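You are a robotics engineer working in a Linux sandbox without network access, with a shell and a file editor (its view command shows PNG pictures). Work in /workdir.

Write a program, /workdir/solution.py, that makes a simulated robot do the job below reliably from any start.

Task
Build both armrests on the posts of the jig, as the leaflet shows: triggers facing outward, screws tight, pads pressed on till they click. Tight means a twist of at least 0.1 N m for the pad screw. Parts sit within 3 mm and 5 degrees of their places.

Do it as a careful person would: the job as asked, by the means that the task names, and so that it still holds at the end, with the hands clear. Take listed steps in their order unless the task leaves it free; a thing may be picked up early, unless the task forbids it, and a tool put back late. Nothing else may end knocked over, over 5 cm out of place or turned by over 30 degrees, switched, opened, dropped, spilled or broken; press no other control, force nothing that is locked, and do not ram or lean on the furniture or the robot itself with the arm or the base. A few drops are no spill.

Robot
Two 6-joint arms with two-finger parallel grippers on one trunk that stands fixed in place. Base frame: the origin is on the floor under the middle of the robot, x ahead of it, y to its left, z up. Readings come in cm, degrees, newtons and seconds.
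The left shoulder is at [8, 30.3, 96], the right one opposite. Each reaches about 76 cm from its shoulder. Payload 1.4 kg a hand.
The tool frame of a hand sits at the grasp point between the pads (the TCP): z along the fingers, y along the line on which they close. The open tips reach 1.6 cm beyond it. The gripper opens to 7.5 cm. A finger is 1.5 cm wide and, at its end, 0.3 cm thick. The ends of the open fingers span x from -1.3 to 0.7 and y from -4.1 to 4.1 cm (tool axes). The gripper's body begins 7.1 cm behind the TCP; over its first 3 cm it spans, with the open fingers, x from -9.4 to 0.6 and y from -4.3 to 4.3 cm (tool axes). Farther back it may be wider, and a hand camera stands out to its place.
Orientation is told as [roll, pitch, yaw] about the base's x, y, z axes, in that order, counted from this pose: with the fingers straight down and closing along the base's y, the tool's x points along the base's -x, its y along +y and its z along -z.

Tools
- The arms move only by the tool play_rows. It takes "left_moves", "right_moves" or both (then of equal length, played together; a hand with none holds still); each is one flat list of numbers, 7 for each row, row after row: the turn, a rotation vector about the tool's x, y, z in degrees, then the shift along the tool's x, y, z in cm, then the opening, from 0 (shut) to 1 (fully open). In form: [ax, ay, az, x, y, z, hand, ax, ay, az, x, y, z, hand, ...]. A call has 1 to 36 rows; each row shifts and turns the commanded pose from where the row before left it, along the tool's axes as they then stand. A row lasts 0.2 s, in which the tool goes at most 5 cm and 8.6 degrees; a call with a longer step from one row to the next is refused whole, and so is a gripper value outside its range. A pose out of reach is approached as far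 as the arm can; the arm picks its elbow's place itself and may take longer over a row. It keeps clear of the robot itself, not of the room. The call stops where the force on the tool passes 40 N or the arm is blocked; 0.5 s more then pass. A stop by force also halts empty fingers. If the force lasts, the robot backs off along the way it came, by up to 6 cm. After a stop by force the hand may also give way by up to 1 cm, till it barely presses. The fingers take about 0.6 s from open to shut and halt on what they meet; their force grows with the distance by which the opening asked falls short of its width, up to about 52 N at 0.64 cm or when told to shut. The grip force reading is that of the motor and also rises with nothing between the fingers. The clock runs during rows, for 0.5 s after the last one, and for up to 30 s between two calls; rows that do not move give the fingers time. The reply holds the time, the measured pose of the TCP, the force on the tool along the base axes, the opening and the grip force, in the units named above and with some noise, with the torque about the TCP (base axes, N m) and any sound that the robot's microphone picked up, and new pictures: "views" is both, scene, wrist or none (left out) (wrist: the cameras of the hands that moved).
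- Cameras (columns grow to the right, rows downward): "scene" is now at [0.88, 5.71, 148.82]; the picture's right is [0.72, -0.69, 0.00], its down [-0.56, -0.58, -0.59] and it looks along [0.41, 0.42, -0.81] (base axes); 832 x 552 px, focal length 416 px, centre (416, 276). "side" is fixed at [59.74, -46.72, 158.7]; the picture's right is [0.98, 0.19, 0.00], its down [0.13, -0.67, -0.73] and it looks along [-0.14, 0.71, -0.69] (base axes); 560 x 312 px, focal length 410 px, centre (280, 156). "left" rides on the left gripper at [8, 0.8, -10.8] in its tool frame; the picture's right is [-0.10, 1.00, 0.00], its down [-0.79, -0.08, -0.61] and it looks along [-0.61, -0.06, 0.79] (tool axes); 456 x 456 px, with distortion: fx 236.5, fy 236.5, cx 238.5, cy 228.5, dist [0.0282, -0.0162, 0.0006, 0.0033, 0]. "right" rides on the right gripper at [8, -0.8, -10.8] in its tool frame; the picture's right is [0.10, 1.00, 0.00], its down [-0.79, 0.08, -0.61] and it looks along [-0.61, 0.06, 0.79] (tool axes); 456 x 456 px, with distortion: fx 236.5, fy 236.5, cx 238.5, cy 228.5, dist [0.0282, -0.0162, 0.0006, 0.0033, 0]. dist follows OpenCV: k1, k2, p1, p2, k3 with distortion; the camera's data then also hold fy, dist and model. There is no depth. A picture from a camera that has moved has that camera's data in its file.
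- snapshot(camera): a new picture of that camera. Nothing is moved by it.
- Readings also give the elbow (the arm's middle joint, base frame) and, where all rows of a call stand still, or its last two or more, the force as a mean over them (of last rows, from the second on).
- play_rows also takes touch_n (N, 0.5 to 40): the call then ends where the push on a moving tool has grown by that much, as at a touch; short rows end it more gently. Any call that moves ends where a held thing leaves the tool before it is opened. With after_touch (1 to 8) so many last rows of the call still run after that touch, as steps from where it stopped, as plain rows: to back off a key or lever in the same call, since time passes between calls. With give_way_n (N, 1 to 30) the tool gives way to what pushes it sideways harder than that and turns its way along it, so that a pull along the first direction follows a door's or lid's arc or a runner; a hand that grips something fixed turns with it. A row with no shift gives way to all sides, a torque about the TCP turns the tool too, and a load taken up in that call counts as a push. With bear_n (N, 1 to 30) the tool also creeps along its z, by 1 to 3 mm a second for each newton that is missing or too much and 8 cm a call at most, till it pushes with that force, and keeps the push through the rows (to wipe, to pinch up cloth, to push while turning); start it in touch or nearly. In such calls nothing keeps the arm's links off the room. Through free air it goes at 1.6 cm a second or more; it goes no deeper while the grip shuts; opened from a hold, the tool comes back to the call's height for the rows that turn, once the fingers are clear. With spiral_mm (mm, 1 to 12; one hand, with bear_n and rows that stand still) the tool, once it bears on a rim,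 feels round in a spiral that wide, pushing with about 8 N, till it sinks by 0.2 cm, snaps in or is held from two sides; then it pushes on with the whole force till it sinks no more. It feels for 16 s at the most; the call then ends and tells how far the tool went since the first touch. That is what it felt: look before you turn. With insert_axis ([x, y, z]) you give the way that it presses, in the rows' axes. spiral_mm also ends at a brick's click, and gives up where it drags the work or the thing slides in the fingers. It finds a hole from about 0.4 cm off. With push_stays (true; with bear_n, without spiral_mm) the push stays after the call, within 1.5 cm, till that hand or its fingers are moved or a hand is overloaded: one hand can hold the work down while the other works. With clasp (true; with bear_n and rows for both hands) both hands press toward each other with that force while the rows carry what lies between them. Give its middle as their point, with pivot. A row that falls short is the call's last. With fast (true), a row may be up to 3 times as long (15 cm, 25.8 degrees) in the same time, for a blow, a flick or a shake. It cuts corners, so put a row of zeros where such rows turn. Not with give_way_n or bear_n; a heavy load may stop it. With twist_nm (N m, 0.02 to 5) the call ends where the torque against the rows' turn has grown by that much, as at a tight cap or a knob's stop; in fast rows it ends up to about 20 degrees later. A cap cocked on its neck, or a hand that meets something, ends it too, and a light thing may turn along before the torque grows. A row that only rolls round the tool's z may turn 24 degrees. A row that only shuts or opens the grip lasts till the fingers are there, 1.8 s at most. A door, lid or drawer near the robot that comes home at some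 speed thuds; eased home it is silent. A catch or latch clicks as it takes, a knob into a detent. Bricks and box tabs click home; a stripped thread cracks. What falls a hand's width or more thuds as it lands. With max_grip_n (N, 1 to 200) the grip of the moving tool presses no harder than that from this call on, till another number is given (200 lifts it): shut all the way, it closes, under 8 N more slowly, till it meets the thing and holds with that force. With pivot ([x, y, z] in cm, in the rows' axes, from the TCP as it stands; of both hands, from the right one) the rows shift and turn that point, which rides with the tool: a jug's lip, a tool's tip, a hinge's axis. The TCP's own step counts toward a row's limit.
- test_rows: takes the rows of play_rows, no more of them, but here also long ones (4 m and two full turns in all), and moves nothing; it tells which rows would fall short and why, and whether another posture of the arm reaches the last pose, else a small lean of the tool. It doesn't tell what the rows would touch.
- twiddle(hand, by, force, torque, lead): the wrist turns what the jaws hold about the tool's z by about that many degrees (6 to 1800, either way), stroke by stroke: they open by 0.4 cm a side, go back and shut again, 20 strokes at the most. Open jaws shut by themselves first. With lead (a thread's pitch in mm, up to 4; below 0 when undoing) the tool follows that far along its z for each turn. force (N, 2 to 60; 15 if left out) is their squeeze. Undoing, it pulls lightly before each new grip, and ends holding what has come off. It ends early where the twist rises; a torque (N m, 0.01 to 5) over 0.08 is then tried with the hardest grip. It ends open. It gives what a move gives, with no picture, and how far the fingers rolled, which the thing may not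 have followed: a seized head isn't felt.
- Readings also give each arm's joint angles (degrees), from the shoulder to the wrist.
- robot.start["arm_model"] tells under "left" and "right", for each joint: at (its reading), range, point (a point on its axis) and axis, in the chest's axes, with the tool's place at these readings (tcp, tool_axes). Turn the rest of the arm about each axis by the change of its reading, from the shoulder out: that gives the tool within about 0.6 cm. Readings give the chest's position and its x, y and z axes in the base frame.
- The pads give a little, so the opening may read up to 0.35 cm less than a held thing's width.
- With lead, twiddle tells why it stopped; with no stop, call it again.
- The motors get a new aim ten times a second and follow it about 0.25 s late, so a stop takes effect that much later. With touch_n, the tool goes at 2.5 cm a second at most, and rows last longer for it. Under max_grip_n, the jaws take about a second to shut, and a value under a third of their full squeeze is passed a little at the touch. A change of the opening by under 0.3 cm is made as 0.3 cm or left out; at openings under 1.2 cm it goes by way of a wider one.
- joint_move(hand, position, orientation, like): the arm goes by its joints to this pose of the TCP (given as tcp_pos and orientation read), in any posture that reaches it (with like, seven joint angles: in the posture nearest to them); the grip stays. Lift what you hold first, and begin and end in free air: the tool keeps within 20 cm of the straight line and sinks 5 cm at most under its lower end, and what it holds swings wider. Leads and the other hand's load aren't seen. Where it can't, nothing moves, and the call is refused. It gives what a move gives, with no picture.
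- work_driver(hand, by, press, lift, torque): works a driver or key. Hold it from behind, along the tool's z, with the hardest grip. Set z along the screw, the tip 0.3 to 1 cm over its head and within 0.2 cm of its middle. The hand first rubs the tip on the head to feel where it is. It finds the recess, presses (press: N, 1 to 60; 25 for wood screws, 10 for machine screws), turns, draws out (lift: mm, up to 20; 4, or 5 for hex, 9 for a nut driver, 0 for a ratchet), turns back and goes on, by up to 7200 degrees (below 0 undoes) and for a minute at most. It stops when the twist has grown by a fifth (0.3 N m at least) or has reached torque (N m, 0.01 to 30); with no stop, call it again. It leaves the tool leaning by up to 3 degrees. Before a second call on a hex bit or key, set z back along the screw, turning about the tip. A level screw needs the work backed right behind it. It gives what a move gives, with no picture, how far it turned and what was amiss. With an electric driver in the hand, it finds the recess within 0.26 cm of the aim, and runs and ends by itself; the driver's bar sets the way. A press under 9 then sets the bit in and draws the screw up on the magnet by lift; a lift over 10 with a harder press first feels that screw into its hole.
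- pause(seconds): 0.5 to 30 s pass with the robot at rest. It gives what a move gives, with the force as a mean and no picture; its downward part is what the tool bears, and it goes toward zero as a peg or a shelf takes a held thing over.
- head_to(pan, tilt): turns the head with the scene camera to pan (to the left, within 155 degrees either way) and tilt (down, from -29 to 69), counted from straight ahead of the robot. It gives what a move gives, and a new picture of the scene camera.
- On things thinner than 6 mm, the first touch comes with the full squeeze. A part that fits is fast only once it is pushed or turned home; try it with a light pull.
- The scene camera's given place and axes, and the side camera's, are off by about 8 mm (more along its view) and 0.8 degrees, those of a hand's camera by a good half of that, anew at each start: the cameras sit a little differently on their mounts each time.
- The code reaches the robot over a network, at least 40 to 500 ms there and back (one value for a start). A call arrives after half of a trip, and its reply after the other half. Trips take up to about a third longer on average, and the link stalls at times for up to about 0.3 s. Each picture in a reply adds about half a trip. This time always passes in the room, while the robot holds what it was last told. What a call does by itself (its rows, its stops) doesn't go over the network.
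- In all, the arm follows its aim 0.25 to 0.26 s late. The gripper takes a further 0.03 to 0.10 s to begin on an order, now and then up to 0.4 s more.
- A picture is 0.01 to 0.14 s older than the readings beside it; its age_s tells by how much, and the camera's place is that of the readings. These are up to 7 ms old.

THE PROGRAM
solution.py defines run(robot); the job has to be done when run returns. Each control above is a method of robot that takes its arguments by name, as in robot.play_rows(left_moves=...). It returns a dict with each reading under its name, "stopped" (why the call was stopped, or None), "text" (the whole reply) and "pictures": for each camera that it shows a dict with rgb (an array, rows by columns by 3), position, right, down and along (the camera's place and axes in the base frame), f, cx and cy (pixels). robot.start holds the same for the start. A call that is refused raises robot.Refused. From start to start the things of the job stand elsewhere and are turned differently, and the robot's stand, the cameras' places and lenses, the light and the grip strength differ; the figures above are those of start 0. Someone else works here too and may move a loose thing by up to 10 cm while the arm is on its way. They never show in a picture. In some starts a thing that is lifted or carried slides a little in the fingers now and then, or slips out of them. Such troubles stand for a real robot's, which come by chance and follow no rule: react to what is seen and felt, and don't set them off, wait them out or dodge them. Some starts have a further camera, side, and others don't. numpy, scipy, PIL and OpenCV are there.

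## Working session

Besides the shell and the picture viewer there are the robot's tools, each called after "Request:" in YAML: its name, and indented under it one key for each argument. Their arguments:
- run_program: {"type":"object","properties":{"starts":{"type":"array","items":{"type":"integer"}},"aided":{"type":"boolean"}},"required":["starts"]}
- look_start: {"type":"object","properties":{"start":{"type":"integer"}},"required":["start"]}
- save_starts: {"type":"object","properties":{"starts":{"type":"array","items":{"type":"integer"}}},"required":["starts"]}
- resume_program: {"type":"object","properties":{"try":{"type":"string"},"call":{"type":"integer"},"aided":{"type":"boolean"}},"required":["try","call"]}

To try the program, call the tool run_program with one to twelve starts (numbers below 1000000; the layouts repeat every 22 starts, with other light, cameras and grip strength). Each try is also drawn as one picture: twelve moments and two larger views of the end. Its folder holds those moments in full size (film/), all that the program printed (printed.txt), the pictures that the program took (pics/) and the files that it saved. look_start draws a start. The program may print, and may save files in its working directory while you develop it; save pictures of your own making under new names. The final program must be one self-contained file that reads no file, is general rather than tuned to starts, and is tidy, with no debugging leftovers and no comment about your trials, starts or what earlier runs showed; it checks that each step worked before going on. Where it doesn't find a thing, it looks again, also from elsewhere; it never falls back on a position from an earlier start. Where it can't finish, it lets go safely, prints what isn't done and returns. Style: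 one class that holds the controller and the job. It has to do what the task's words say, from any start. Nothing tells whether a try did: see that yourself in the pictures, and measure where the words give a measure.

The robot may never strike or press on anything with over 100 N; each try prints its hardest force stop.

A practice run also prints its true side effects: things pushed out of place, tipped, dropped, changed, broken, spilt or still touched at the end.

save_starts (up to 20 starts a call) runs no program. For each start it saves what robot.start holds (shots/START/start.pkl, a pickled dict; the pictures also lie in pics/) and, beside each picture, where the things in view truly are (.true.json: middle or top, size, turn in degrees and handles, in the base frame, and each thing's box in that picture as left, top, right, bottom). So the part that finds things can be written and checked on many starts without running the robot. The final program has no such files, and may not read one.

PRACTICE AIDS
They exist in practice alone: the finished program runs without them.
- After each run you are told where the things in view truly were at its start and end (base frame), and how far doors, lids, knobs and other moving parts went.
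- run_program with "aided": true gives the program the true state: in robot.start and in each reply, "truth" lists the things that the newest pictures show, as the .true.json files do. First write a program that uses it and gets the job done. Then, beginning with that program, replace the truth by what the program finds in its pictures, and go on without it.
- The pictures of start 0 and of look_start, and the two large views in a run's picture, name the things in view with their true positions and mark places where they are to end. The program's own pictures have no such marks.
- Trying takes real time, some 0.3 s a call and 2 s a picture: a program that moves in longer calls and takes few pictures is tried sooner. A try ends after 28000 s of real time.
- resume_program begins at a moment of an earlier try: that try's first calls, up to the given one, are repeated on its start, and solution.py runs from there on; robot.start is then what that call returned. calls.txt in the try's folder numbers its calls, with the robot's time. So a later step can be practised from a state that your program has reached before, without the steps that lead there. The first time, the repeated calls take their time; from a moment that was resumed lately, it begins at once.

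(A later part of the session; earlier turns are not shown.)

```bash
cd /workdir; awk '$1>=478 && $1<=545' runs/090_start108/notes.txt | cut -c1-260 | head -60
```

```text
478   settle [0.06 -0.03 0.19 -0.06 -0.63 -2.84] [24 37 83 27 61 -38]
479   settle [-0.10 -0.00 0.17 0.07 -0.23 -2.75] [24 37 83 26 62 -38]
482 measured [21 0.71 5.00 0.80 23 0.74 15 0.33] [-0.08 0.05 0.12 1.20 0.73 0.35] [0.01 -0.00 0.01 0.05 0.07 0.09] [0.02 -0.01 0.00 -0.01 0.03 -0.01] [0.89 0.91 0.82 0.90 1.00 0.90 0.00 0.91]
482 hover [0.16 -0.24 1.71] [-1.12 -1.13 2.85]
482   settle [-0.07 -0.15 0.11 -0.70 1.43 -2.85] [24 37 83 27 61 -39]
483   settle [0.02 0.07 0.27 -0.35 0.30 -1.04] [24 37 83 27 62 -37]
484   settle [0.00 -0.01 0.24 -0.61 0.13 -0.69] [24 37 83 27 62 -36]
486 measured [18 0.61 4.00 0.75 23 0.78 14 0.21] [-0.07 0.05 0.10 0.99 -0.40 0.35] [0.03 -0.03 -0.05 -0.03 -0.08 0.09] [0.01 -0.02 0.01 0.00 -0.05 -0.01] [0.88 0.92 0.76 0.90 1.00 0.90 0.00 0.91]
486 hover [-0.02 -0.17 1.59] [-0.07 -1.72 0.75]
486   settle [-0.02 0.02 0.22 -1.60 0.65 -0.75] [24 37 83 27 62 -36]
487   settle [-0.24 0.37 0.00 -0.56 0.37 1.24] [24 37 82 28 64 -35]
488   settle [-0.09 0.27 0.12 -0.14 0.26 1.40] [24 37 82 28 65 -35]
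489   settle [0.13 0.01 0.10 -0.70 0.00 0.53] [24 37 82 28 64 -35]
492 measured [21 0.67 5.00 0.80 25 0.68 16 0.38] [-0.08 0.03 0.05 1.98 -0.40 0.27] [-0.01 0.02 -0.02 0.02 -0.13 -0.00] [0.02 0.01 -0.01 0.00 0.01 -0.01] [0.87 0.92 0.82 0.89 0.91 0.89 0.00 0.87]
492 hover [0.11 -0.24 1.78] [0.76 -1.18 -0.68]
493   probe 0.94 1.07 0 [-0.54 -0.64] 1.40
493 probed [0.36 -0.23 0.70] [-0.03 -0.08]
493 unrelaxed [0.36 -0.23 0.70] 0.26
494 down [0.41 -0.23 0.59]
496   truth col(55.6 -1.0 81.7 y91 t0) tri(55.5 -16.4 85.1 y-90 t0) spr(55.7 -1.0 85.8 y92 t0) pla(55.4 -15.0 86.4 y-89 t0) col(55.6 -15.0 81.7 y-90 t0) tri(55.6 0.3 85.1 y92 t0) spr(55.5 -15.0 85.8 y60 t0) pla(55.8 -1.0 86.4 y-90 t0) scr(52.0 -15.0 86.3 y164 
496 CHECKPOINT 0496 t=1527 real=1567
498 SCREW 0.55 (np.float32(0.048), np.False_) right 0.99
499 SCREW 0.56 (np.float32(0.094), np.False_) right 0.98
500 SCREW 0.44 (np.float32(0.029), np.False_) right 0.89
500 RETRIEVE right 8.35 False [29 54 50 54 77 -29]
503   settle [0.10 -0.01 -1.03 -0.51 0.45 0.01] [29 52 51 54 77 -28]
504   settle [0.17 0.08 -0.16 -0.13 0.07 -0.02] [29 52 53 52 77 -28]
505   settle [-0.06 -0.02 0.13 -0.23 0.58 0.04] [29 52 53 51 78 -28]
506   settle [0.04 0.04 0.13 -0.13 0.29 0.21] [29 52 53 51 78 -28]
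507   settle [-0.02 -0.07 0.01 -0.43 0.45 0.14] [29 52 53 51 77 -28]
508 gripped [0.05 -0.02 -0.04 -0.25 0.58 -0.04] 0.97 32.70
509 SLOW right [52 -0.08 96] [28 -11 78]
511   settle [0.26 0.16 -0.13 -0.15 0.21 -0.32] [33 15 146 2.16 68 -51]
512   settle [0.08 0.14 -0.15 -0.25 0.53 0.18] [33 15 146 1.68 68 -51]
513   probe 0.55 0.15 0 [-0.24 -0.08] 1.16
514   probe 0.55 0.33 0 [-0.73 -0.40] 1.40
516   truth col(55.6 -1.0 81.7 y90 t0) tri(55.5 -16.4 85.1 y-90 t0) spr(55.6 -1.1 85.8 y91 t0) pla(55.4 -15.0 86.4 y-89 t0) col(55.6 -15.0 81.7 y-90 t0) tri(55.6 0.3 85.1 y89 t0) spr(55.5 -15.0 85.8 y60 t0) pla(55.6 -1.1 86.4 y-92 t0) scr(52.0 -15.0 86.3 y164 
516 CHECKPOINT 0516 t=1609 real=1668
517 stock [28 -12] [('scr', 28, -11, 0.56)]
517 MOVE screw [28 -11] right 2.76 (1, 3.6) False [43 58 84 68 92 -4.30] [37 35 93 12 119 30]
518 pre-grasp [0.95 1.00] [-0.15 -0.15 0.00] [-0.00 -0.00 0.00 -0.00 0.00 0.00]
520   settle [0.32 0.40 -0.59 0.18 -0.10 0.15] [43 57 85 69 93 -4.56]
521   settle [0.00 0.08 -0.12 -0.45 0.37 -0.03] [43 57 86 67 93 -4.76]
522   settle [-0.02 -0.02 -0.08 -0.59 0.42 -0.03] [43 57 86 67 93 -4.74]
523 gripped [0.03 0.01 0.12 0.02 0.72 0.05] 0.97 30.50
524 SLOW right [28 -13 79] [30 -11 79] [50 -2.59 97] [52 -0.73 89]
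528 measured [22 0.82 6.00 0.83 27 0.74 0.00 0.00] [-0.06 0.04 -0.01 0.85 0.20 0.16] [-0.08 -0.17 0.09 0.03 0.08 0.03] [0.02 -0.15 0.09 0.08 -0.06 -0.19] [0.88 0.97 0.89 0.88 0.87 0.52 0.00 0.79]
529   settle [-0.13 0.03 -0.44 -0.11 0.23 0.11] [38 33 90 16 120 30]
530   settle [-0.16 -0.19 -0.23 -0.56 0.32 -0.34] [38 33 91 15 120 29]
531   settle [0.14 -0.03 -0.02 0.16 -0.42 -0.50] [38 33 91 16 120 29]
532   settle [-0.02 0.04 -0.14 0.09 0.13 0.01] [38 33 91 16 120 30]
534 measured [22 0.91 6.00 0.83 26 0.69 0.00 0.00] [-0.05 0.01 0.00 1.17 0.34 0.08] [0.02 0.02 -0.02 -0.07 0.06 -0.02] [-0.02 -0.01 -0.02 -0.06 -0.05 -0.01] [0.90 0.94 0.90 0.88 0.90 0.51 0.00 0.80]
534 hover [-0.00 0.03 1.95] [0.34 -0.01 0.07]
535   probe 1.11 0.46 0 [-0.33 0.05] 1.26
535 probed [-0.02 0.01 1.48] [-0.04 0.11]
537 measured [21 0.86 6.00 0.83 25 0.56 0.00 0.00] [-0.05 0.01 -0.02 -0.15 0.79 0.02] [-0.04 0.02 0.01 0.07 -0.03 0.01] [0.03 -0.02 -0.02 -0.04 0.03 -0.04] [0.89 0.92 0.88 0.85 0.91 0.53 0.00 0.65]
538 rubbed [-0.05 0.02] [-0.03 0.14 1.39]
540 measured [22 0.95 6.00 0.67 26 0.54 0.00 0.00] [-0.05 0.03 -0.01 -0.45 0.77 0.15] [-0.03 0.02 -0.07 -0.14 -0.01 -0.02] [-0.00 0.00 -0.02 -0.02 -0.05 0.02] [0.89 0.94 0.88 0.89 0.88 0.50 0.00 0.72]
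541 rubbed [-0.05 -0.01] [-0.00 0.14 1.53]
543 measured [22 0.95 6.00 0.67 26 0.50 0.00 0.00] [-0.07 0.02 0.01 -0.15 1.54 0.03] [0.04 0.02 0.02 -0.06 0.02 -0.02] [-0.03 0.02 -0.01 0.02 0.01 -0.03] [0.89 0.98 0.88 0.89 0.92 0.54 0.00 0.74]
```

```bash
cd /workdir; cat src/d_look.py
```

```text
    # ------------------------------------------------------------ looking

    def robot_bodies(self):
        """Both arms as they stand now; returns the hands by name, and all parts that can hide something."""
        hands, parts = {}, []
        for arm in self.arms.values():
            poses = link_poses(arm, self.joints(arm))
            hand = hands[arm.name] = body('palm', poses[3], sigma=HAND_DOUBT)
            parts += [hand, body('camera', np.eye(4), hand)] + finger_bodies(hand, arm.width)
            parts += [body(kind, pose) for kind, pose in zip(('upper arm', 'forearm', 'wrist'), poses)]
        return hands, parts

    def views(self, *arms):
        """What the cameras of these hands see now."""
        hands, parts = self.robot_bodies()
        found = []
        for arm in arms:
            picture = self.reply.get('pictures', {}).get(arm.name) or self.call('snapshot', camera=arm.name)['pictures'][arm.name]
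            hand = hands[arm.name]
            view = make_view(picture, body('block', arm.mount, hand), [p for p in parts if p.kind != 'camera' or p.parent is not hand])
            view.hand, view.arm = hand, arm
            found.append(view)
        return found

    def head_view(self, pan, tilt):
        picture = self.call('head_to', pan=float(pan), tilt=float(tilt))['pictures']['scene']
        return make_view(picture, body('block', picture_pose(picture)), self.robot_bodies()[1])

    def viewpoints(self, arm, target, near, far, gap=2.0, clear=True, count=3000):
        """Joint angles from which the hand's camera looks at a point, and the ways from the point to the camera."""
        random = self.random.uniform
        outward = np.degrees(np.arctan2(target[1] - 30 * arm.side, target[0] - 6))
        tools = (rot(Z, outward + random(-50, 50, count)) @ rot(Y, random(-85, 30, count)) @ rot(X, random(-45, 45, count))
                 @ FINGERS_DOWN @ rot(Z, random(-110, 110, count)))
        rays = unit(np.c_[random(-0.25, 0.25, count), random(-0.5, -0.3, count), np.ones(count)]) * random(near, far, (count, 1))
        cameras = tools @ arm.mount
        tools[:, :3, 3] = target - cameras[:, :3, 3] - (cameras[:, :3, :3] @ rays[..., None])[..., 0]
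        q = inverse(arm, tools)
        q = q[(joint_room(q) > 2) & (q[:, 2] > 34) & (altitude(tools) > self.headroom())]
        eyes = (forward(arm, q) @ arm.mount)[:, :3, 3]
        if clear:
            hands, parts = self.robot_bodies()
            partner = [(part, 0.2) for part in parts if hands[self.other(arm).name] in lineage(part)]
            free = ~hidden(eyes, target, partner + [(thing, -0.05) for thing in self.things if thing.kind not in SHINY])
            q, eyes = q[free], eyes[free]
        q, eyes = q[:450], eyes[:450]
        gaps = [self.clearance(arm, q[k:k + 150], max(arm.width, arm.opening)) for k in range(0, len(q), 150)]
        free = np.concatenate(gaps + [[]]) > gap
        return q[free], eyes[free] - target

    def go_and_look(self, arm, goal):
        self.travel(arm, goal, hold=3, views='wrist')
        if abs(arm.last_move.goal - self.joints(arm))[:3].max() > 1.2:
            # A late arm may still have been on its way when the picture was taken.
            self.call('pause', seconds=1)
        return self.views(arm)[0]

    def trust(self, arm, hand):
        """Till its next long move, reckon the arm's pose from where a fit has found its hand."""
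        arm.base = world(hand) @ inv(hand.pose) @ arm.base

    def astir(self, arm):
        return abs(self.joints(arm) - PARKED).max() > 8

    def park(self, *arms):
        """Swing arms out of the way; where one hems the other in, that one goes first."""
        arms = list(filter(self.astir, arms))
        if arms and self.apart(arms[0], self.joints(arms[0]), self.joints(self.other(arms[0]))) < 8 and not self.route(arms[0], PARKED, 20):
            arms = [self.other(arms[0]), arms[0]]
        for arm in arms:
            self.travel(arm, PARKED)

    # ------------------------------------------------------------ the bench

    def find_jig(self, view):
        """The jig in a picture, starting from its red clamp; None if it isn't there."""
        best, least = None, 0.6
        for spots in patches(view, (view.colour[..., 0] > 0.7) & (view.colour[..., 1] > -0.2), 40, TABLE + 2.5):
            centre = spots.mean(0)
            _, spread, axes = np.linalg.svd(spots - centre, full_matrices=False)
            length, width = spread[:2] * np.sqrt(12 / len(spots))
            if 5 < length < 12 and 1.5 < width < 4.5 and norm(centre[:2]) < 95:
                ahead = axes[0] * np.sign(axes[0] @ centre)
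                jig = body('jig', flat(*centre[:2], np.degrees(np.arctan2(ahead[1], ahead[0]))), sigma=[2, 2, 2, 3, 3, 6])
                seen, share = fit([(view, jig)], [jig], (10, 8, 6, 4, 3, 2, 2), 6)[0]
                if seen > 150 and share > least:
                    best, least = jig, share
        return best

    def set_up(self):
        """Find the jig and the driver, and note what stands round the working area."""
        self.things = [zone(np.eye(4), (10, 100, -100, 100, 0, TABLE + 10))]
        self.park(*self.arms.values())
        pan, tilt = self.robot.start['head pan, tilt']
        for turn in (0, 25, -25, 50, -50):
            view = self.head_view(pan + turn, tilt)
            jig = self.find_jig(view)
            if jig:
                break
        else:
            raise Trouble('the jig was not found')
        eye, seen = world(view.camera)[:3, 3], world(jig)
        centre = eye + (seen[:3, 3] - eye) * (TABLE - eye[2]) / (seen[2, 3] - eye[2])
        self.jig = body('jig', flat(*centre[:2], yaw_of(seen)))
        self.things += [self.jig, zone(self.jig.pose, *SURROUNDINGS)]
        self.find_leaflet(self.find_driver())
        self.calibrate()
        del self.things[0]
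        grid = np.array(list(itertools.product(*(np.arange(*span, 2.0) for span in WORKING_AREA.T), [0.4])))
        cells = apply(self.jig.pose, grid)
        self.cells = cells[(from_shoulder(cells) < 76) & (cells[:, 0] > 17)]
        self.posts = [Record(side=side, parts={}, plan={}, driven={}, tight=set()) for side in (1, -1)]
        for post, kind in itertools.product(self.posts, ('column', 'plate')):
            seat = self.seats(kind, post)[0]
            post.plan[kind] = body(kind, seat.host.pose @ seat.offset)

    def overview(self):
        """The head camera's view of the working area, set true by the jig."""
        self.park(*self.arms.values())
        x, y = self.jig.pose[:2, 3]
        view = self.head_view(np.degrees(np.arctan2(y, x)) + self.random.uniform(-6, 6), 55)
        view.camera.sigma = 0.8
        fit([(view, self.jig)], self.things, (8, 6, 4, 3, 2, 2), 8)
        accept(view.camera)
        view.camera.sigma = None
        return view

    def find_leaflet(self, view):
        """Keep the arms off the leaflet, which leans back from the line where its white meets the mat."""
        white = (abs(view.colour - [0.17, 0.14, 0.45]) < [0.08, 0.09, 0.4]).all(-1)
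        spots = apply(inv(self.jig.pose), np.vstack(patches(view, white, 600, TABLE) + [np.zeros((0, 3))]))
        spots, lines = spots[(abs(spots[:, :2] - [25, 18]) < [19, 30]).all(1)], [(50, 0, 13, 16, 16)]
        for yaw in range(-18, 19) if len(spots) else ():
            ahead, along, _ = (spots @ rot(Z, yaw)[:3, :3]).T
            foot = np.percentile(ahead, 0.5)
            lines.append(((ahead < foot + 1).sum(), yaw, foot, *np.percentile(along[ahead < foot + 2], [1, 99])))
        _, yaw, foot, right, left = max(lines)
        self.note('leaflet', np.array(max(lines)), left - right)
        ends = min(right, left - LEAFLET_WIDTH) - 1.5, max(left, right + LEAFLET_WIDTH) + 1.5
        self.things.append(zone(self.jig.pose @ rot(Z, yaw) @ shift(foot - 0.7) @ rot(Y, 18), (0, 20, *ends, -5, 30)))

    def find_driver(self):
        """Find the driver in its holder; returns the view that showed it."""
        for _ in range(3):
            view = self.overview()
            for spots in patches(view, (view.colour[..., 1] > 0.55) & (view.colour[..., 0] < 0), 150, TABLE + 17.5):
                if norm(spots.mean(0) - self.jig.pose[:3, 3]) < 45:
                    foot = body('block', flat(*spots.mean(0)[:2], yaw_of(self.jig.pose)), sigma=[2, 2, 0.05, 0.1, 0.1, 2])
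                    pair = [body('driver', DRIVER_STOWED, foot), body('holder', np.eye(4), foot)]
                    if fit([(view, item) for item in pair], pair, (8, 6, 4, 3, 2, 2), 5)[:, 1].min() > 0.6:
                        self.driver, self.holder = (body(item.kind, world(item)) for item in pair)
                        self.things += [self.driver, self.holder]
                        return view
        raise Trouble('the electric driver was not found')

    # ------------------------------------------------------------ calibration

    def calibrate(self):
        """Learn where the arms and their cameras truly are, from pictures of the jig and of the fingers."""
        records, guess = [], np.zeros(len(CALIBRATION_DOUBT))
        for arm in self.arms.values():
            self.park(self.other(arm))
            options, rays = self.viewpoints(arm, apply(self.jig.pose, [-3, 0, 3]), 22, 40, 3)
            rays, novelty, taken, fingers = unit(rays), 0, 0, []
            for opening in (7.5, 6, 4.5, 3.2) * 4:
                k = np.argmax((novelty if taken else rays[:, 2]) - 0.0015 * norm(options - self.joints(arm)))
                change = np.minimum(norm(rays - rays[k]), 0.6) + 0.003 * np.minimum(norm(options - options[k]), 100)
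                novelty = np.minimum(novelty, change) if taken else change
                arm.opening = opening
                view = self.go_and_look(arm, inverse(arm, forward(Record(side=arm.side, base=arm.base), options[k])))
                if len(fingers) < 4:
                    fingers.append((view, arm.width))
                    self.place_camera(arm, fingers)
                jig = self.sight_jig(view)
                if jig:
                    records.append(Record(arm=arm, read=arm.read, slack=arm.slack / arm.backlash.clip(1e-6), seen=inv(world(view.camera)) @ world(jig),
                                          weight=np.linalg.cholesky(np.linalg.inv(jig.covariance + np.diag(VIEW_NOISE) ** 2)).T))
                    guess = self.solve_calibration(records, guess)
                    taken += 1
                else:
                    rays[k, 2] = -9
                if taken == 10:
                    break
            if taken < 5:
                raise Trouble('the %s camera could not be calibrated' % arm.name)

    def place_camera(self, arm, pictures):
        """Find where a hand's camera sits from pictures of its fingers, given as (view, opening)."""
        results = []
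        for x, y in sorted(itertools.product((0, -0.6, 0.6), repeat=2), key=norm):
            camera = body('block', arm.given_mount @ shift(x, y), sigma=[0.4, 0.4, 0.7, 0.3, 0.3, 0.3])
            views = [Record(**{**vars(view), 'camera': camera, 'robot_parts': finger_bodies(None, width)}) for view, width in pictures]
            share = fit([(view, finger) for view in views for finger in view.robot_parts[:2]], [], (6, 4, 3, 2, 2), 6)[:, 1].mean()
            results.append((share, world(camera)))
            if share > 0.9:
                break
        arm.given_mount = max(results, key=first)[1]
        self.note('camera', len(results), max(results, key=first)[0], arm.given_mount[:3, 3])

    def sight_jig(self, view):
        """The jig as a hand's camera sees it, though the camera's pose be some degrees off; None if it can't be made out."""
        clamp, nudge = apply(self.jig.pose, [0, 0, 2.3]), np.zeros(3)
        red = patches(view, (view.colour[..., 0] > 0.7) & (view.colour[..., 1] > -0.2), 150, clamp[2])
        red = [spots for spots in red if norm(spots.mean(0) - clamp) < 7]
        if red:
            nudge = np.vstack(red).mean(0) - clamp
        for offset, turn, slide in ((0, 0, 8), (1, 0, 10), (1, 4, 10), (1, -4, 10), (1, 0, 20), (1, 8, 14), (1, -8, 14)):
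            jig = body('jig', shift(*offset * nudge) @ self.jig.pose @ rot(Z, turn), sigma=[2, 2, 2, 4, 4, 4])
            seen, share = fit([(view, jig)], [jig], (10, 8, 6, 4, 3, 2, 2), slide)[0]
            if seen > 150 and share > 0.72:
                return jig
        return None

    def solve_calibration(self, records, guess):
        """Fit joint offsets, shoulders and camera mounts so that all sightings put the jig in one place."""
        def models(x):
            away = self.jig.pose @ inv(self.jig.pose @ flat(*x[:3], 0))
            for arm, p in zip(self.arms.values(), x[3:].reshape(2, -1)):
                yield arm, Record(side=arm.side, offset=p[:6], base=away @ arm.nominal.base @ from_step(SHOULDER_SAG + p[6:12]),
                                  mount=arm.given_mount @ from_step(p[12:18]), backlash=BACKLASH + [p[18], 0, 0, 0, 0, 0])

        def misses(x):
            found = [x / CALIBRATION_DOUBT]
            for arm, model in models(x):
                own = [(r.read + model.offset + r.slack * model.backlash, r.seen, r.weight) for r in records if r.arm is arm]
                if own:
                    q, seen, weights = map(np.array, zip(*own))
                    found.append((weights @ to_step(inv(self.jig.pose) @ forward(model, q) @ model.mount @ seen)[..., None]).ravel())
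            return np.concatenate(found)

        best = least_squares(misses, guess, loss='soft_l1', f_scale=2, x_scale=CALIBRATION_DOUBT, max_nfev=15).x
        for arm, model in models(best):
            vars(arm).update(vars(model), usual_base=model.base, backlash=abs(model.backlash))
        return best

    # ------------------------------------------------------------ loose parts

    def loose(self, kind):
        return [thing for thing in self.things if thing.kind == kind and thing.loose]

    def forget(self, thing):
        self.things = [other for other in self.things if other is not thing]
        if thing.sure:
            self.last_seen, self.counted = thing.pose[:3, 3], False
            self.mislaid.add(thing.kind)

    def candidates(self, view, kind, known, centre, reach):
        """The parts of a kind that a view shows round a place: for each its score, its pose and whether it is beyond doubt."""
        eye, found = world(view.camera)[:3, 3], []
        fixtures = self.obstacles([thing for thing in self.things if thing.kind != 'block'])
        for rests in [RESTS[kind]] + [[rest] for rest in FALLEN.get(kind, []) if kind in self.mislaid]:
            fallen = rests is not RESTS[kind]
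            for score, pose in detect(view, kind, known, centre, reach, 4 + 4 * (kind in SHINY), rests):
                place = apply(inv(self.jig.pose), pose[:3, 3])[:2]
                barred = pose[0, 3] < 17.5 and abs(pose[1, 3]) < 45 or box_gap(np.r_[pose[:2, 3], TABLE + 0.2, 0][None], *fixtures) < -0.5
                plain, share = bool(kind not in SHINY or norm(pose[:3, 3] - eye) < 32), 0
                good = score > (0.25 if plain or kind == 'spring' else 0.15) and not barred and (place == place.clip(*WORKING_AREA)).all()
                if good and plain:
                    pose, share = recognise(view, kind, pose, known)
                    least = (0.45, 1.03) if fallen and kind in SHINY else (0.68, 1.12) if fallen else (0.55, 1.12)
                    good = share > least[0] and score + share > least[1]
                if good:
                    sure = plain and score > 0.5 * (kind in ('plate', 'pad', 'trigger'))
                    found.append(Record(merit=score + share - 0.05 * fallen, score=score, kind=kind, pose=pose, sure=sure))
        found.sort(key=lambda part: -part.merit)
        return [part for k, part in enumerate(found) if not any(same_place(part, better) for better in found[:k])]

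    def take_stock(self, view, centre, reach):
        """Bring the list of loose parts up to date with what a view shows round a place; notes which of them it shows for sure."""
        view.hand.sigma, view.shown = None, []
        eye = world(view.camera)[:3, 3]
        earlier = [thing for thing in self.things if thing.loose and norm(thing.pose[:2, 3] - centre[:2]) < reach]
        known = [thing for thing in self.things if thing not in earlier]
        for kind in LOOKS:
            for part in self.candidates(view, kind, known, centre, reach):
                distance = norm(part.pose[:3, 3] - eye)
                twin = min((t for t in earlier if t.kind == kind), key=lambda t: norm(top_of(t) - top_of(part)), default=None)
                if twin is None or not same_place(twin, part, 1.8):
                    twin = body(kind, part.pose)
                    twin.loose, twin.distance = True, np.inf
                    self.things.append(twin)
                else:
                    earlier.remove(twin)
                if distance < max(twin.distance, PARTS[kind].distance + 6):
                    twin.pose, twin.distance, twin.score = part.pose, distance, part.score
                twin.sure |= part.sure
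                known.append(twin)
                view.shown += [twin] * part.sure
        for thing in earlier:
            middle = apply(thing.pose, [PARTS[thing.kind].middle])
            if in_view(view, middle, known)[0] and norm(middle[0] - eye) < (max(thing.distance + 10, 32) if thing.kind in SHINY else 150):
                if not thing.sure or likeness(view.colour[silhouettes(view, [thing], 0) > 0], thing.kind).mean() < 0.2:
                    self.forget(thing)
        for plate, small in itertools.product(self.loose('plate'), self.loose('screw') + self.loose('spring')):
            if plate.sure and (abs(apply(inv(plate.pose), top_of(small))[:2]) < FOOTPRINTS['plate'][:2]).all():
                self.forget(small)
        view.shown, view.hand.sigma = [thing for thing in view.shown if thing in self.things], HAND_DOUBT
        self.note('stock', centre[:2], [(t.kind[:3], *t.pose[:2, 3].round().astype(int).tolist(), round(t.score, 2)) for t in known if t.loose and (t in view.shown or reach > 20)])

    def survey(self):
        """Take stock of the whole working area with the head camera."""
        view = self.overview()
        view.hand = Record()
        self.take_stock(view, apply(self.jig.pose, [-5, 0, 0]), 60)
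        self.unseen = np.where(in_view(view, self.cells, self.things), 0.1, 1.0) + (norm((self.cells - self.last_seen)[:, :2]) < 13)

    def look_down(self, place, distance, steep=0.93):
        """A hand's view of a place from about a distance above; None if there is no way to one."""
        distance = max(distance, self.headroom() + 14)
        for extra in (0, 7, 15):
            options = []
            for arm in self.arms.values():
                if not arm.held:
                    q, rays = self.viewpoints(arm, place, distance - 3 + extra, distance + 3 + extra)
                    merits = np.minimum(unit(rays)[:, 2], steep) + 0.1 * np.sign(place[1]) * arm.side - 0.0007 * norm(q - self.joints(arm))
                    for spot in disc(*place, 1.2)[::4]:
                        covered = hidden(place + rays, spot, [(thing, 0) for thing in self.things if not thing.loose])
                        merits -= 0.12 * covered * (not covered.all())
                    for spot, ray in self.vain_looks:
                        merits -= 0.3 * (norm(spot - place) < 4) * np.maximum(1 - 2 * norm(unit(rays) - ray), 0)
                    options += [(merit + self.random.uniform(0, 0.05), arm, goal) for merit, goal in zip(merits, q)]
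            if options and (max(options, key=first)[0] > 0.5 or extra == 15):
                _, arm, goal = max(options, key=first)
                self.park(self.other(arm))
                arm.opening = FULL_OPENING
                return self.go_and_look(arm, goal)
        return None

    def look_elsewhere(self, view, place):
        """Let later looks at a place come from other sides than this view."""
        self.vain_looks.append((place, unit(world(view.camera)[:3, 3] - place)))

    def align(self, view):
        """Set a hand's view true by the jig and what is mounted on it; returns the share of each one's outline that is seen."""
        fixed = [thing for thing in self.things if not thing.loose and thing.kind in ('jig', 'column', 'trigger', 'plate')]
        return dict(zip(fixed, fit([(view, thing) for thing in fixed], self.things, (5, 4, 3, 2, 2), 6)[:, 1]))

    def examine(self, place, distance):
        """Look down on a place from close by, and take stock there; returns the view, if there is a way to one."""
        self.unseen[norm(self.cells - place) < 10] *= 0.5
        view = self.look_down(place, distance)
        if view:
            self.take_stock(view, place, 13)
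            near = (norm(self.cells - place) < 12) & (norm(self.cells - world(view.camera)[:3, 3]) < 31)
            self.unseen[near & in_view(view, self.cells, self.things)] *= 0.05
        return view

    def look_at(self, thing):
        """See a loose thing anew from close by; returns the view and the thing, which is None if it is not there."""
        place = top_of(thing)
        for _ in range(1 + (thing.sure or thing.score > 0.4)):
            view = self.examine(place, PARTS[thing.kind].distance)
            seen = [other for other in view.shown if other.kind == thing.kind] if view else []
            if seen or not view:
                break
            self.look_elsewhere(view, place)
        if thing not in seen:
            self.forget(thing)
        return view, min(seen, key=lambda other: norm(other.pose[:3, 3] - place), default=None)

    def locate(self, kind, count, sweep=True):
        """Look about till so many loose parts of a kind are known for sure; returns whether they are."""
        while sum(thing.sure for thing in self.loose(kind)) < count:
            guesses = [thing for thing in self.loose(kind) if not thing.sure]
            free = box_gap(np.c_[self.cells, np.zeros(len(self.cells))][:, None], *self.obstacles()) > 0.2
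            hopes = (norm(self.cells[:, None] - self.cells) < 9) @ (self.unseen * free)
            if guesses:
                self.look_at(max(guesses, key=lambda thing: thing.score))
            elif sweep and hopes.max() > 1.2:
                self.examine(self.cells[(hopes * free).argmax()], 20)
            else:
                return False
        return True
```

```bash
cd /workdir; sed -n 1,248p src/b1_shapes.py | cut -c1-200 | sed -n '60,248p'
```

```text
    'trigger': [(np.eye(4), 180)],
    'spring': [(np.eye(4), 1)],
    'plate': [(np.eye(4), 180)],
    'screw': [(shift(x=0.4) @ SCREW_LYING, 360), (shift(z=0.44) @ rot(Y, 180), 1)],
    'pad': [(np.eye(4), 180)],
}

# The ways in which a part can lie once it has fallen over.
FALLEN = {
    'column': [(shift(-4.5, 0, 1.5) @ rot(Y, 86.3), 360), (shift(0, 4.6, 2.22) @ rot(X, 68.2), 360), (shift(z=8.4) @ rot(Y, 180), 180)],
    'spring': [(shift(-0.9, 0, 0.59) @ rot(Y, 90), 180)],
}


def has_fallen(thing):
    return thing.kind in FALLEN and thing.pose[2, 2] < 0.7


def astray(thing):
    """Whether a thing is a screw that lies loose in a mounted plate."""
    return thing.kind == 'screw' and thing.loose and thing.pose[2, 3] > TABLE + 5


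def righted(thing):
    """The poses over a spot in which to let go of a fallen part, so that it is a step nearer to standing."""
    if thing.kind == 'spring':
        return [shift(z=0.15) @ rot(Y, lean) for lean in (-14, 14)]
    return [FALLEN['column'][0][0] if thing.pose[2, 2] < -0.5 else np.eye(4)]


def facts(count, middle, marks, entry, mouth=None, stand=0, aim=0.05, turn=1.2, rubs=(), play=0.3,
          weight=0, squeeze=30, distance=19, steep=0.3):
    """What is known of a kind of part.

    marks: the points that must come to their places, the leading one first
    entry, mouth, stand: heights over its seat at which it can first touch, meets its hole, and comes to rest
    aim, turn: how truly it has to be held there (cm, degrees)
    rubs: the radii within which it is rubbed about if it misses its hole
    play: how far beside its place it may be seen once it is let go
    weight, squeeze: in newtons
    distance: from how far a hand's camera sees it best
    steep: the sine of the angle from above at which its seat should be watched"""
    mouth = mouth or entry
    return Record(**locals())


PARTS = {
    'column': facts(2, [0, 0, 5], [[0, 0, 0], [0, 0, 3]], 6.0, aim=0.07, weight=0.8, squeeze=200, distance=25),
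    'trigger': facts(2, [0, 0, 0.7], [[-1.35, 0, 0], [-2.4, 0, 0], [0.5, 0, 0]], 1.62, aim=0.045, turn=0.8),
    'spring': facts(2, [0, 0, 0.9], [[0, 0, 0], [0, 0, 0.5]], 1.03, turn=5, rubs=(0.25, 0.35), squeeze=20),
    'plate': facts(2, [0, 0, 0.3], [[0, 0, 0.2], [0, 3.6, 0.2], [0, -3.6, 0.2]], 0.77, turn=0.5, weight=0.6, squeeze=40, distance=22),
    'screw': facts(4, [0, 0, -0.4], [[0, 0, -1.4], [0, 0, -0.8]], 1.4, 1.17, 0.68, turn=5, rubs=(0.33, 0.4, 0.5), play=0.5, distance=18, steep=0.65),
    'pad': facts(2, [0, 0, 1.3], [[0, 0, 0], [0, 7, 0], [0, -7, 0]], 1.1, aim=0.04, turn=0.3, play=0.55, weight=1.0, squeeze=40, distance=28),
    'driver': facts(1, [0, 0, 15], [[0, 0, 0], [0, 0, 4]], 6.5, 6.1, aim=0.1, turn=3, weight=4.0, squeeze=200, distance=26),
    'bit': facts(0, [0, 0, 15], [[0, 0, 0], [0, 0, 4]], 0.93, stand=0.62, aim=0.06, turn=5, steep=0.5),
    'holder': facts(0, [0, 0, 7], [[0, 0, 7]], 0),
}

# Height of each part's seat over the foot of the column (of a column: over the table), and the turns in which it fits there.
SEATS = {'column': (3.5, [0]), 'trigger': (6.85, [0]), 'spring': (7.35, range(0, 360, 30)), 'plate': (8.4, [0, 180]),
         'screw': (8.6, range(0, 360, 10)), 'bit': (8.79, range(0, 360, 10)), 'pad': (0, [0, 180])}


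def holes(post):
    """The places of the far and the near screw along the top of a post's column."""
    return -3.6 * post.side, 3.6 * post.side


def grasp(pose, width, cost=0.0, release=0.0, twists=(), approach=None):
    """A tool pose in the frame of a part.

    width: what the fingers meet
    release: how far over its seat they let go of the part
    twists: turns about the upright, in degrees, with which the fingers may also close; the part then turns into line
    approach: the tool's pose at the pick, if the part is to be let go in another"""
    approach, opening, squeeze = pose if approach is None else approach, width + 0.9, None
    return Record(**locals())


def screw_grasp(heading, tilt):
    """The fingers take a screw near the top of its head, so that they stay clear of the plate when it stands in its hole."""
    head = apply(SCREW_LYING, [0, 0, 0.34])[0]
    return inv(SCREW_LYING) @ pinch(head + 0.1 * np.cos(np.radians(heading)) * np.sin(np.radians(tilt)), 0, 0.06, heading, tilt)


TILTS, STEEP_TILTS, ACROSS, ALL_ROUND = np.arange(-32, 51, 4.0), np.arange(-30, 66, 5.0), (90, -90), range(-180, 180, 15)

# Grasps with which a part can be put into its seat.
GRASPS = {
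    'column': [grasp(pinch(0, y, 6.3, h, t), 3.8, 0.2 * (y * h > 0)) for y in (-2, 2) for h in ACROSS for t in TILTS],
    'trigger': [grasp(pinch(0, 0, 0.6, h, t), 4.9, release=1.15) for h in ACROSS for t in TILTS],
    'spring': [grasp(pinch(0, 0, 1.1, h, t), 1.2, release=0.4) for h in ALL_ROUND[::2] for t in TILTS[::2]],
    'plate': [grasp(pinch(0, y, 0.2, h, t), 4.0, 0.3 * abs(y)) for y in (-2, 0, 2) for h in ACROSS for t in TILTS],
    'screw': [grasp(screw_grasp(h, t), 0.95, release=0.78) for h in (0, 180) for t in np.arange(-48, 43, 3.0)],
    'pad': [grasp(pinch(0, y, 0.8, h, t), 5.4, 0.3 * abs(y)) for y in (-3, 0, 3) for h in ACROSS for t in TILTS],
    'driver': [grasp(pinch(0, 0, 11.7, 0, t), 4.2) for t in np.arange(56, 89, 2.0)],
}

# Grasps that only bring a part from an awkward place or pose to a better one on the table.
ROUGH_GRASPS = {
    'column': [grasp(pinch(0, y, 6.3, h, t), 3.8, 0.1 * abs(y), twists=(0, -15, 15, -30, 30, -40, 40))
               for y in (-3.3, -2, 2, 3.3) for h in ACROSS for t in STEEP_TILTS],
    'trigger': [grasp(pinch(x, 0, 0.3, h, t), width, twists=(0, -15, 15, -30, 30))
                for x, h, width in ((-1.35, 0, 2.4), (-1.35, 180, 2.4), (0, 90, 4.9), (0, -90, 4.9)) for t in STEEP_TILTS],
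    'spring': [grasp(pinch(0, 0, 0.7, 0, t), 1.2, twists=ALL_ROUND) for t in STEEP_TILTS],
    'plate': [grasp(pinch(0, y, 0.15, h, t), 4.0, 0.08 * abs(y), twists=(0, -15, 15, -25, 25, -35, 35))
              for y in (-6, -3, 0, 3, 6) for h in ACROSS for t in STEEP_TILTS],
    'screw': [grasp(inv(RESTS['screw'][0][0]) @ pinch(0.25, 0, 0.06, 0, t), 0.95, twists=ALL_ROUND) for t in STEEP_TILTS]
             + [grasp(inv(RESTS['screw'][0][0]) @ pinch(0, 0, 0.6, 0, t - 62), 0.5, twists=ALL_ROUND,
                      approach=inv(RESTS['screw'][1][0]) @ pinch(0, 0, 0.95, 0, t)) for t in (38, 46, 54)],
    'pad': [grasp(pinch(0, y, 0.5, h, t), 5.4, 0.08 * abs(y), twists=(0, -12, 12, -22, 22))
            for y in (-7, -5, -2.5, 0, 2.5, 5, 7) for h in ACROSS for t in STEEP_TILTS],
}


def side_grasps(heights, depth, width, tilts):
    """Grasps that reach so deep beyond a part's upright axis."""
    return [grasp(shift(z=z) @ rot(Z, h) @ rot(Y, -t) @ FINGERS_DOWN @ shift(-0.1, 0, depth - 1.5), width)
            for z in heights for h in (0, 180) for t in tilts]


# Grasps for turning a fallen part back onto its feet.
TURNING_GRASPS = {
    'column': side_grasps([2], 0.4, 4.78, range(-260, -39, 5)) + side_grasps([3], 0.4, 4.78, range(-56, -43, 3)) + ROUGH_GRASPS['column'],
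    'spring': side_grasps([0.9, 1.2], 0.05, 1.2, range(-180, 180, 4)),
}


def twisted_grasps(thing):
    """The rough grasps of a thing as it lies, each with all its twists."""
    for rough in ROUGH_GRASPS[thing.kind]:
        tool = thing.pose @ rough.approach
        tips = apply(tool, FINGERTIPS)
        if abs(tool[2, 1]) < 0.1 and tool[2, 2] < -0.3:
            for twist in rough.twists:
                angle, option = np.radians(abs(twist)), Record(**vars(rough))
                option.approach = inv(thing.pose) @ shift(*tips) @ rot(Z, twist) @ shift(*-tips) @ tool
                if thing.kind in SHINY:
                    span, cost = rough.width + 0.9 * (thing.kind == 'screw') * np.sin(angle), 0.3 * np.sin(angle)
                else:
                    span, cost = min(rough.width / np.cos(angle) + 1.6 * np.tan(angle), FULL_OPENING - 0.9), 1.4 * angle
                if thing.kind == 'screw' and thing.pose[2, 2] > 0 and np.sin(angle) > 0.75:
                    # Pinched from end to end, a screw would shoot away: the fingers take the rim of its head.
                    option.pose = option.approach = inv(thing.pose) @ shift(z=0.44) @ thing.pose @ option.approach
                    option.squeeze, cost = 10, 0.7 + astray(thing)
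                option.opening, option.cost = round(span + 0.9, 1), rough.cost + cost
                yield option


def shoved(kind, starts, ways):
    """The poses, counted from where it lies, that a long part goes through as a fingertip slides from each start along its way (x + iy)."""
    width, length, radius, _ = FOOTPRINTS[kind]
    spread = (width ** 2 + length ** 2) / 3.8
    place, turn, poses = np.zeros(len(starts), complex), np.zeros(len(starts)), []
    for share in np.linspace(0, 1, 40):
        tip, way = (starts + share * ways - place) * np.exp(-1j * turn), ways * np.exp(-1j * turn)
        inward = tip.real.clip(radius - width, width - radius) + 1j * tip.imag.clip(radius - length, length - radius) - tip
        normal = np.exp(1j * np.angle(inward))
        sticking = way - 1j * tip * (tip.conj() * way).imag / (spread + abs(tip) ** 2)
        force = normal * np.exp(1j * np.angle(sticking / normal).clip(-0.38, 0.38))
        spin = (tip.conj() * force).imag / spread
        rate = np.maximum(radius + 0.4 - abs(inward), 0) / ((force + 1j * spin * tip) / normal).real
        place, turn = place + rate * force * np.exp(1j * turn), turn + rate * spin
        poses.append(flat(place.real, place.imag, np.degrees(turn), 0))
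    return np.swapaxes(poses[::3], 0, 1)


def strokes(thing, margin):
    """Strokes that begin so far beside a part and move it: for each its first spot, its way, and the poses that the part goes through."""
    if thing.kind in FOOTPRINTS:
        width, length, _, heights = FOOTPRINTS[thing.kind]
        rim = [(side * (width + margin) + 1j * y, -side) for side in (1, -1) for y in np.linspace(1.5 - length, length - 1.5, 7)]
        rim += [(x + 1j * end * (length + margin), -1j * end) for end in (1, -1) for x in (1.2 - width, 0, width - 1.2)]
        starts, ways = np.transpose([(start, inward * np.exp(1j * angle) * span)
                                     for (start, inward), angle, span in itertools.product(rim, np.linspace(-1, 1, 7), STROKE_LENGTHS)])
        for (start, way, poses), height in itertools.product(zip(starts, ways, shoved(thing.kind, starts, ways)), heights):
            yield apply(thing.pose, [start.real, start.imag, height]), thing.pose[:3, :2] @ [way.real, way.imag], thing.pose @ poses
    else:
        middle, points = top_of(thing), apply(thing.pose, box_beads(BOXES[thing.kind])[:, :3])
        for heading, span in itertools.product(ALL_ROUND, STROKE_LENGTHS):
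            along = rot(Z, heading)[:3, 0]
            back = ((middle - points[points[:, 2] < TABLE + 1.5]) @ along).max() + 0.9 * margin
            poses = shift(*np.outer(along, np.linspace(0, span, 14))) @ thing.pose
            yield np.r_[(middle - back * along)[:2], TABLE + 0.4], (span + 0.5) * along, poses


def from_shoulder(points):
    """How far points lie from the nearer shoulder, seen from above."""
    return np.hypot(points[..., 0] - 6, abs(points[..., 1]) - 30)
```

```bash
cd /workdir; sed -n 1,125p src/e_plan.py; sed -n '/^def plate_floor/,$p' src/b4_detect.py
```

```text
    # ------------------------------------------------------------ choosing grasps

    def grasp_costs(self, arm, thing, tools, openings, rise):
        """The cost of each tool pose at a thing, to be reached from rise above; infinite where it is impossible."""
        low, high = inverse(arm, tools), inverse(arm, shift(z=rise) @ tools)
        room = np.minimum(joint_room(low), joint_room(high))
        costs = np.full(room.shape, np.inf)
        gaps = partial(self.clearance, arm, ignore=[thing], table=False, load=False, partner=False, sweep=rise)
        for opening in np.unique(openings):
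            chosen = np.argwhere((room > 0) & (np.asarray(openings) == opening))
            for k in range(0, len(chosen), 150):
                at = tuple(chosen[k:k + 150].T)
                gap = gaps(low[at], opening)
                bare, tight = gap.copy(), abs(gap + 0.18) <= 0.3
                if tight.any():
                    bare[tight] = gaps(low[at][tight], opening, spare=0.6)
                tips = apply(tools[at], FINGER[:, :3])[..., 2].min(-1) - TABLE
                tilt = np.degrees(np.arccos(-tools[at][:, 2, 2]))
                cost = (0.08 * np.maximum(12 - room[at], 0) + 1.5 * np.maximum(0.9 - gap, 0) + 8 * np.maximum(0.12 - gap, 0)
                        + 0.04 * np.maximum(62 - high[at][:, 2], 0) + 0.02 * np.maximum(tilt - 25, 0) + 0.003 * abs(low[at][:, 5]))
                costs[at] = np.where((bare > 0.12) & (tips > 0.03), cost, np.inf)
        return costs

    def pick_costs(self, thing, grasps):
        """The cost of taking a thing from where it lies, for each arm (rows) and grasp (columns)."""
        tools = thing.pose @ np.array([grasp.approach for grasp in grasps])
        level = np.where(abs(tools[:, 2, 1]) < 0.2, [grasp.cost for grasp in grasps], np.inf)
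        return np.array([level + self.grasp_costs(arm, thing, tools, [grasp.opening for grasp in grasps], 3.5) for arm in self.arms.values()])

    def put_costs(self, arm, thing, poses, grasps, rise, release=False):
        """The cost of holding a thing at each pose (rows) with each grasp (columns)."""
        tools = shift(z=[release * grasp.release for grasp in grasps]) @ (np.array(poses)[:, None] @ [grasp.pose for grasp in grasps])
        return self.grasp_costs(arm, thing, tools, [grasp.width + 0.9 for grasp in grasps], rise)

    def best_pose(self, arm, poses, rise):
        """The index of the pose to which the arm best brings what it holds."""
        costs = self.put_costs(arm, arm.held, poses, [grasp(inv(arm.grip), arm.width)], rise)[:, 0]
        if not np.isfinite(costs.min()):
            raise Trouble('the %s cannot be brought to a place' % arm.held.kind)
        return costs.argmin()

    def staging_poses(self, thing, rest=None):
        """Poses on free parts of the table where a thing can be put down to be gripped anew."""
        rest = RESTS[thing.kind][0][0] if rest is None else rest
        yaws = np.arange(0, 360, 15 if thing.kind == 'screw' else 30)
        spheres, boxes = box_beads(BOXES[thing.kind]), self.obstacles([thing])
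        spots = []
        for x, y in itertools.product(np.arange(-32, -4, 4), np.arange(-28, 29, 4)):
            spot = apply(self.jig.pose, [x, y, 0])
            poses = flat(spot[0], spot[1], yaws) @ rest
            gaps = box_gap(place_beads(poses, spheres), *boxes)
            if spot[0] > 26 and (x < -16 or abs(y) > 20) and gaps.max() > 2.5:
                spots.append((min(gaps.mean(), 6), spot, poses[gaps > 2.5]))
        chosen = []
        for _, spot, poses in sorted(spots, key=first, reverse=True):
            if all(norm(spot - taken) > 7 for taken, _ in chosen):
                chosen.append((spot, poses))
        if not chosen:
            raise Trouble('there is no room to put a %s down' % thing.kind)
        return np.concatenate([poses for _, poses in chosen])

    def choose_move(self, thing, seats, direct=True):
        """The first carry of the cheapest way to one of the seats, or for a fallen part onto its feet.

        Returns the arm, the grasp, and the seat or a pose on the table; None if no grasp serves."""
        grasps, arms, rest = GRASPS[thing.kind], list(self.arms.values()), None
        targets, rise = [seat.host.pose @ seat.offset for seat in seats], PARTS[thing.kind].entry + 1.5
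        if has_fallen(thing):
            grasps = [grasp for grasp in TURNING_GRASPS[thing.kind] if abs(thing.pose[2] @ grasp.pose[:, 1]) < 0.2]
            targets, rise = [pose for rest in righted(thing) for pose in self.staging_poses(thing, rest)], 3.5
            rest, seats, direct = shift(*-top_of(thing)[:2], -TABLE) @ thing.pose, [], True
        pairs = list(itertools.product(arms, grasps))

        def table(poses, *rise):
            return np.hstack([self.put_costs(arm, thing, poses, grasps, *rise) for arm in arms])

        picks, puts = self.pick_costs(thing, grasps).ravel(), 2 * table(targets, rise, True)
        picks += self.random.uniform(0, min(0.6 * self.setbacks, 2), len(picks))
        options = picks + puts + (0 if direct else np.inf)
        if not options.min() < puts.min() + 3:
            stages = self.staging_poses(thing, rest)
            staged = table(stages, 3.5)
            again = staged + [grasp.cost for _, grasp in pairs]
            onward = (again + puts.min(0)).min(1)
            onward = np.minimum(onward, 3 + (again + (staged + onward[:, None]).min(0)).min(1))
            if picks.min() > 1.2 and not has_fallen(thing):
                rough = list(twisted_grasps(thing))
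                costs = self.pick_costs(thing, rough)
                best = [np.unravel_index(k, costs.shape) for k in np.argsort(costs.ravel())[:12]]
                pairs += [(arms[a], rough[g]) for a, g in best]
                picks = np.r_[picks, [costs[at] + 0.5 for at in best]]
                staged = np.hstack([staged] + [self.put_costs(arms[a], thing, stages, [rough[g]], 3.5) for a, g in best])
                options = np.pad(options, ((0, 0), (0, len(best))), constant_values=np.inf)
            options = np.vstack([options, picks + staged + onward[:, None] + 3])
            targets += list(stages)
        if not np.isfinite(options.min()):
            return None
        row, column = np.unravel_index(options.argmin(), options.shape)
        return Record(arm=pairs[column][0], grasp=pairs[column][1], target=targets[row],
                      seat=seats[row] if row < len(seats) else None, cost=options.min())

    def ease_of_pick(self, thing):
        """The cost of the best grasp that gets a part off the table."""
        return self.pick_costs(thing, TURNING_GRASPS[thing.kind] if has_fallen(thing) else list(twisted_grasps(thing))).min()

    def choose_stroke(self, thing, means, reach, margin):
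        """How to rake a part that no grasp gets at into the open: the arm, the first pose, the way, and where the part should end.

        means finds the first pose of a stroke, and the room that it leaves."""
        pose, boxes, spheres, options = thing.pose, self.obstacles([thing]), box_beads(BOXES[thing.kind]), []
        for spot, way, poses in strokes(thing, margin):
            if from_shoulder(np.array([spot, spot + way])).max() < reach and box_gap(np.r_[spot, 0][None], *boxes) > 0.3:
                gaps = box_gap(place_beads(poses, spheres), *boxes)
                if gaps.min() > min(gaps[0], 0.5) - 0.1 and norm((poses[-1] - poses[0])[:3, 3]) > 0.5:
                    remote = from_shoulder(apply(poses[-1], spheres[:, :3])).min()
                    options.append((self.random.uniform(0, 8) + max(remote, 58), remote, spot, way, poses[-1]))
        ranked, found = [], []
        for _, remote, spot, way, thing.pose in sorted(options, key=first)[:150]:
            cost = min(self.ease_of_pick(thing), 7 + 0.5 * max(remote - 60, 0))
            ranked.append((cost + 0.15 * norm(way) + self.random.uniform(0, 0.3 * thing.tries), spot, way, thing.pose))
        thing.pose = pose
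        for cost, spot, way, outcome in sorted(ranked, key=first):
            if len(found) < 12:
                for arm in self.arms.values():
def plate_floor(view, plate, others):
    """A grid of places (x + iy) on the floor of a plate, how bright they are, and which of them the view shows."""
    x, y = np.meshgrid(np.arange(-2.2, 2.25, 0.1), np.arange(-6.8, 6.85, 0.1))
    floor = np.c_[x.ravel(), y.ravel(), np.full(x.size, 0.2)]
    shown = in_view(view, apply(plate.pose, floor), others, 0.3).reshape(x.shape)
    return x + 1j * y, brightness(view, plate.pose, floor).reshape(x.shape), shown & (abs(x) < 1.65)


def clutter(view, plate, others):
    """How strongly something stands out against the floor of a loose plate, and where along the plate that is."""
    spots, grey, plain = plate_floor(view, plate, others)
    plain &= (abs(spots) > 0.97) & (abs(spots - 3.6j) > 0.66) & (abs(spots + 3.6j) > 0.66)
    odd = plain * np.minimum(abs(grey - median_filter(grey, (55, 1), mode='mirror')), 0.5)
    odd = cv2.GaussianBlur(odd, (0, 0), 3.5, borderType=cv2.BORDER_CONSTANT)
    return odd.max(), spots.flat[odd.argmax()].imag


def stray_screw(view, plate, hole):
    """How strongly a screw shows that has toppled out of a hole of a mounted plate, its pose, and whether the hole is empty."""
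    spots, grey, plain = plate_floor(view, plate, [])
    eye = apply(inv(plate.pose), world(view.camera)[:3, 3])
    # Where the rays pass the heights of a lying screw's head, of a standing one's, and of the flanges.
    lying, standing, rim = (spots + (complex(*eye[:2]) - spots) * height / eye[2] for height in (0.65, 0.88, 1.1))
    beside = abs(spots - 1j * hole)
    empty = np.percentile(grey[beside < 0.3], 70) < np.median(grey[abs(beside - 0.95) < 0.25]) - 0.85
    plain &= (abs(spots.real) < 1.55) & (abs(rim.real) < 1.55) & (abs(spots.imag) < 6.6) & (abs(spots) > 1.15)
    for place in (3.6j, -3.6j):
        plain &= (abs(spots - place) > 0.9) & (abs(standing - place) > 1)
    detail = grey - cv2.GaussianBlur(grey, (0, 0), 1.5)
    detail = plain * np.minimum(abs(detail - np.median(detail, axis=0)), 0.2)
    head = np.float32(np.hypot(*np.ogrid[-5:6, -5:6]) < 5)
    strength = cv2.filter2D(detail, -1, head) / (cv2.filter2D(np.float32(plain), -1, head) + 15) * (empty | (abs(lying - 1j * hole) < 1.6))
    place = lying.flat[strength.argmax()]
    middle, back = (np.average(lying, weights=detail * (abs(lying - place) < 1.8) + 1e-9), 0.4) if empty else (1j * hole, 1.1)
    pose = plate.pose @ flat(middle.real, middle.imag, np.angle(place - middle, deg=True), 0.32) @ shift(x=back) @ SCREW_LYING
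    return strength.max(), pose, empty


def patches(view, mask, least, height):
    """For each patch of at least so many pixels in a mask, where its rays meet a level plane."""
    _, labels, stats, _ = cv2.connectedComponentsWithStats(mask.astype(np.uint8))
    return [on_plane(view, np.argwhere(labels == k)[:, ::-1], height) for k in np.nonzero(stats[1:, 4] >= least)[0] + 1]


def zone(pose, *boxes):
    """Room that the arms keep out of."""
    item = body('block', pose)
    item.boxes = boxes
    return item
```

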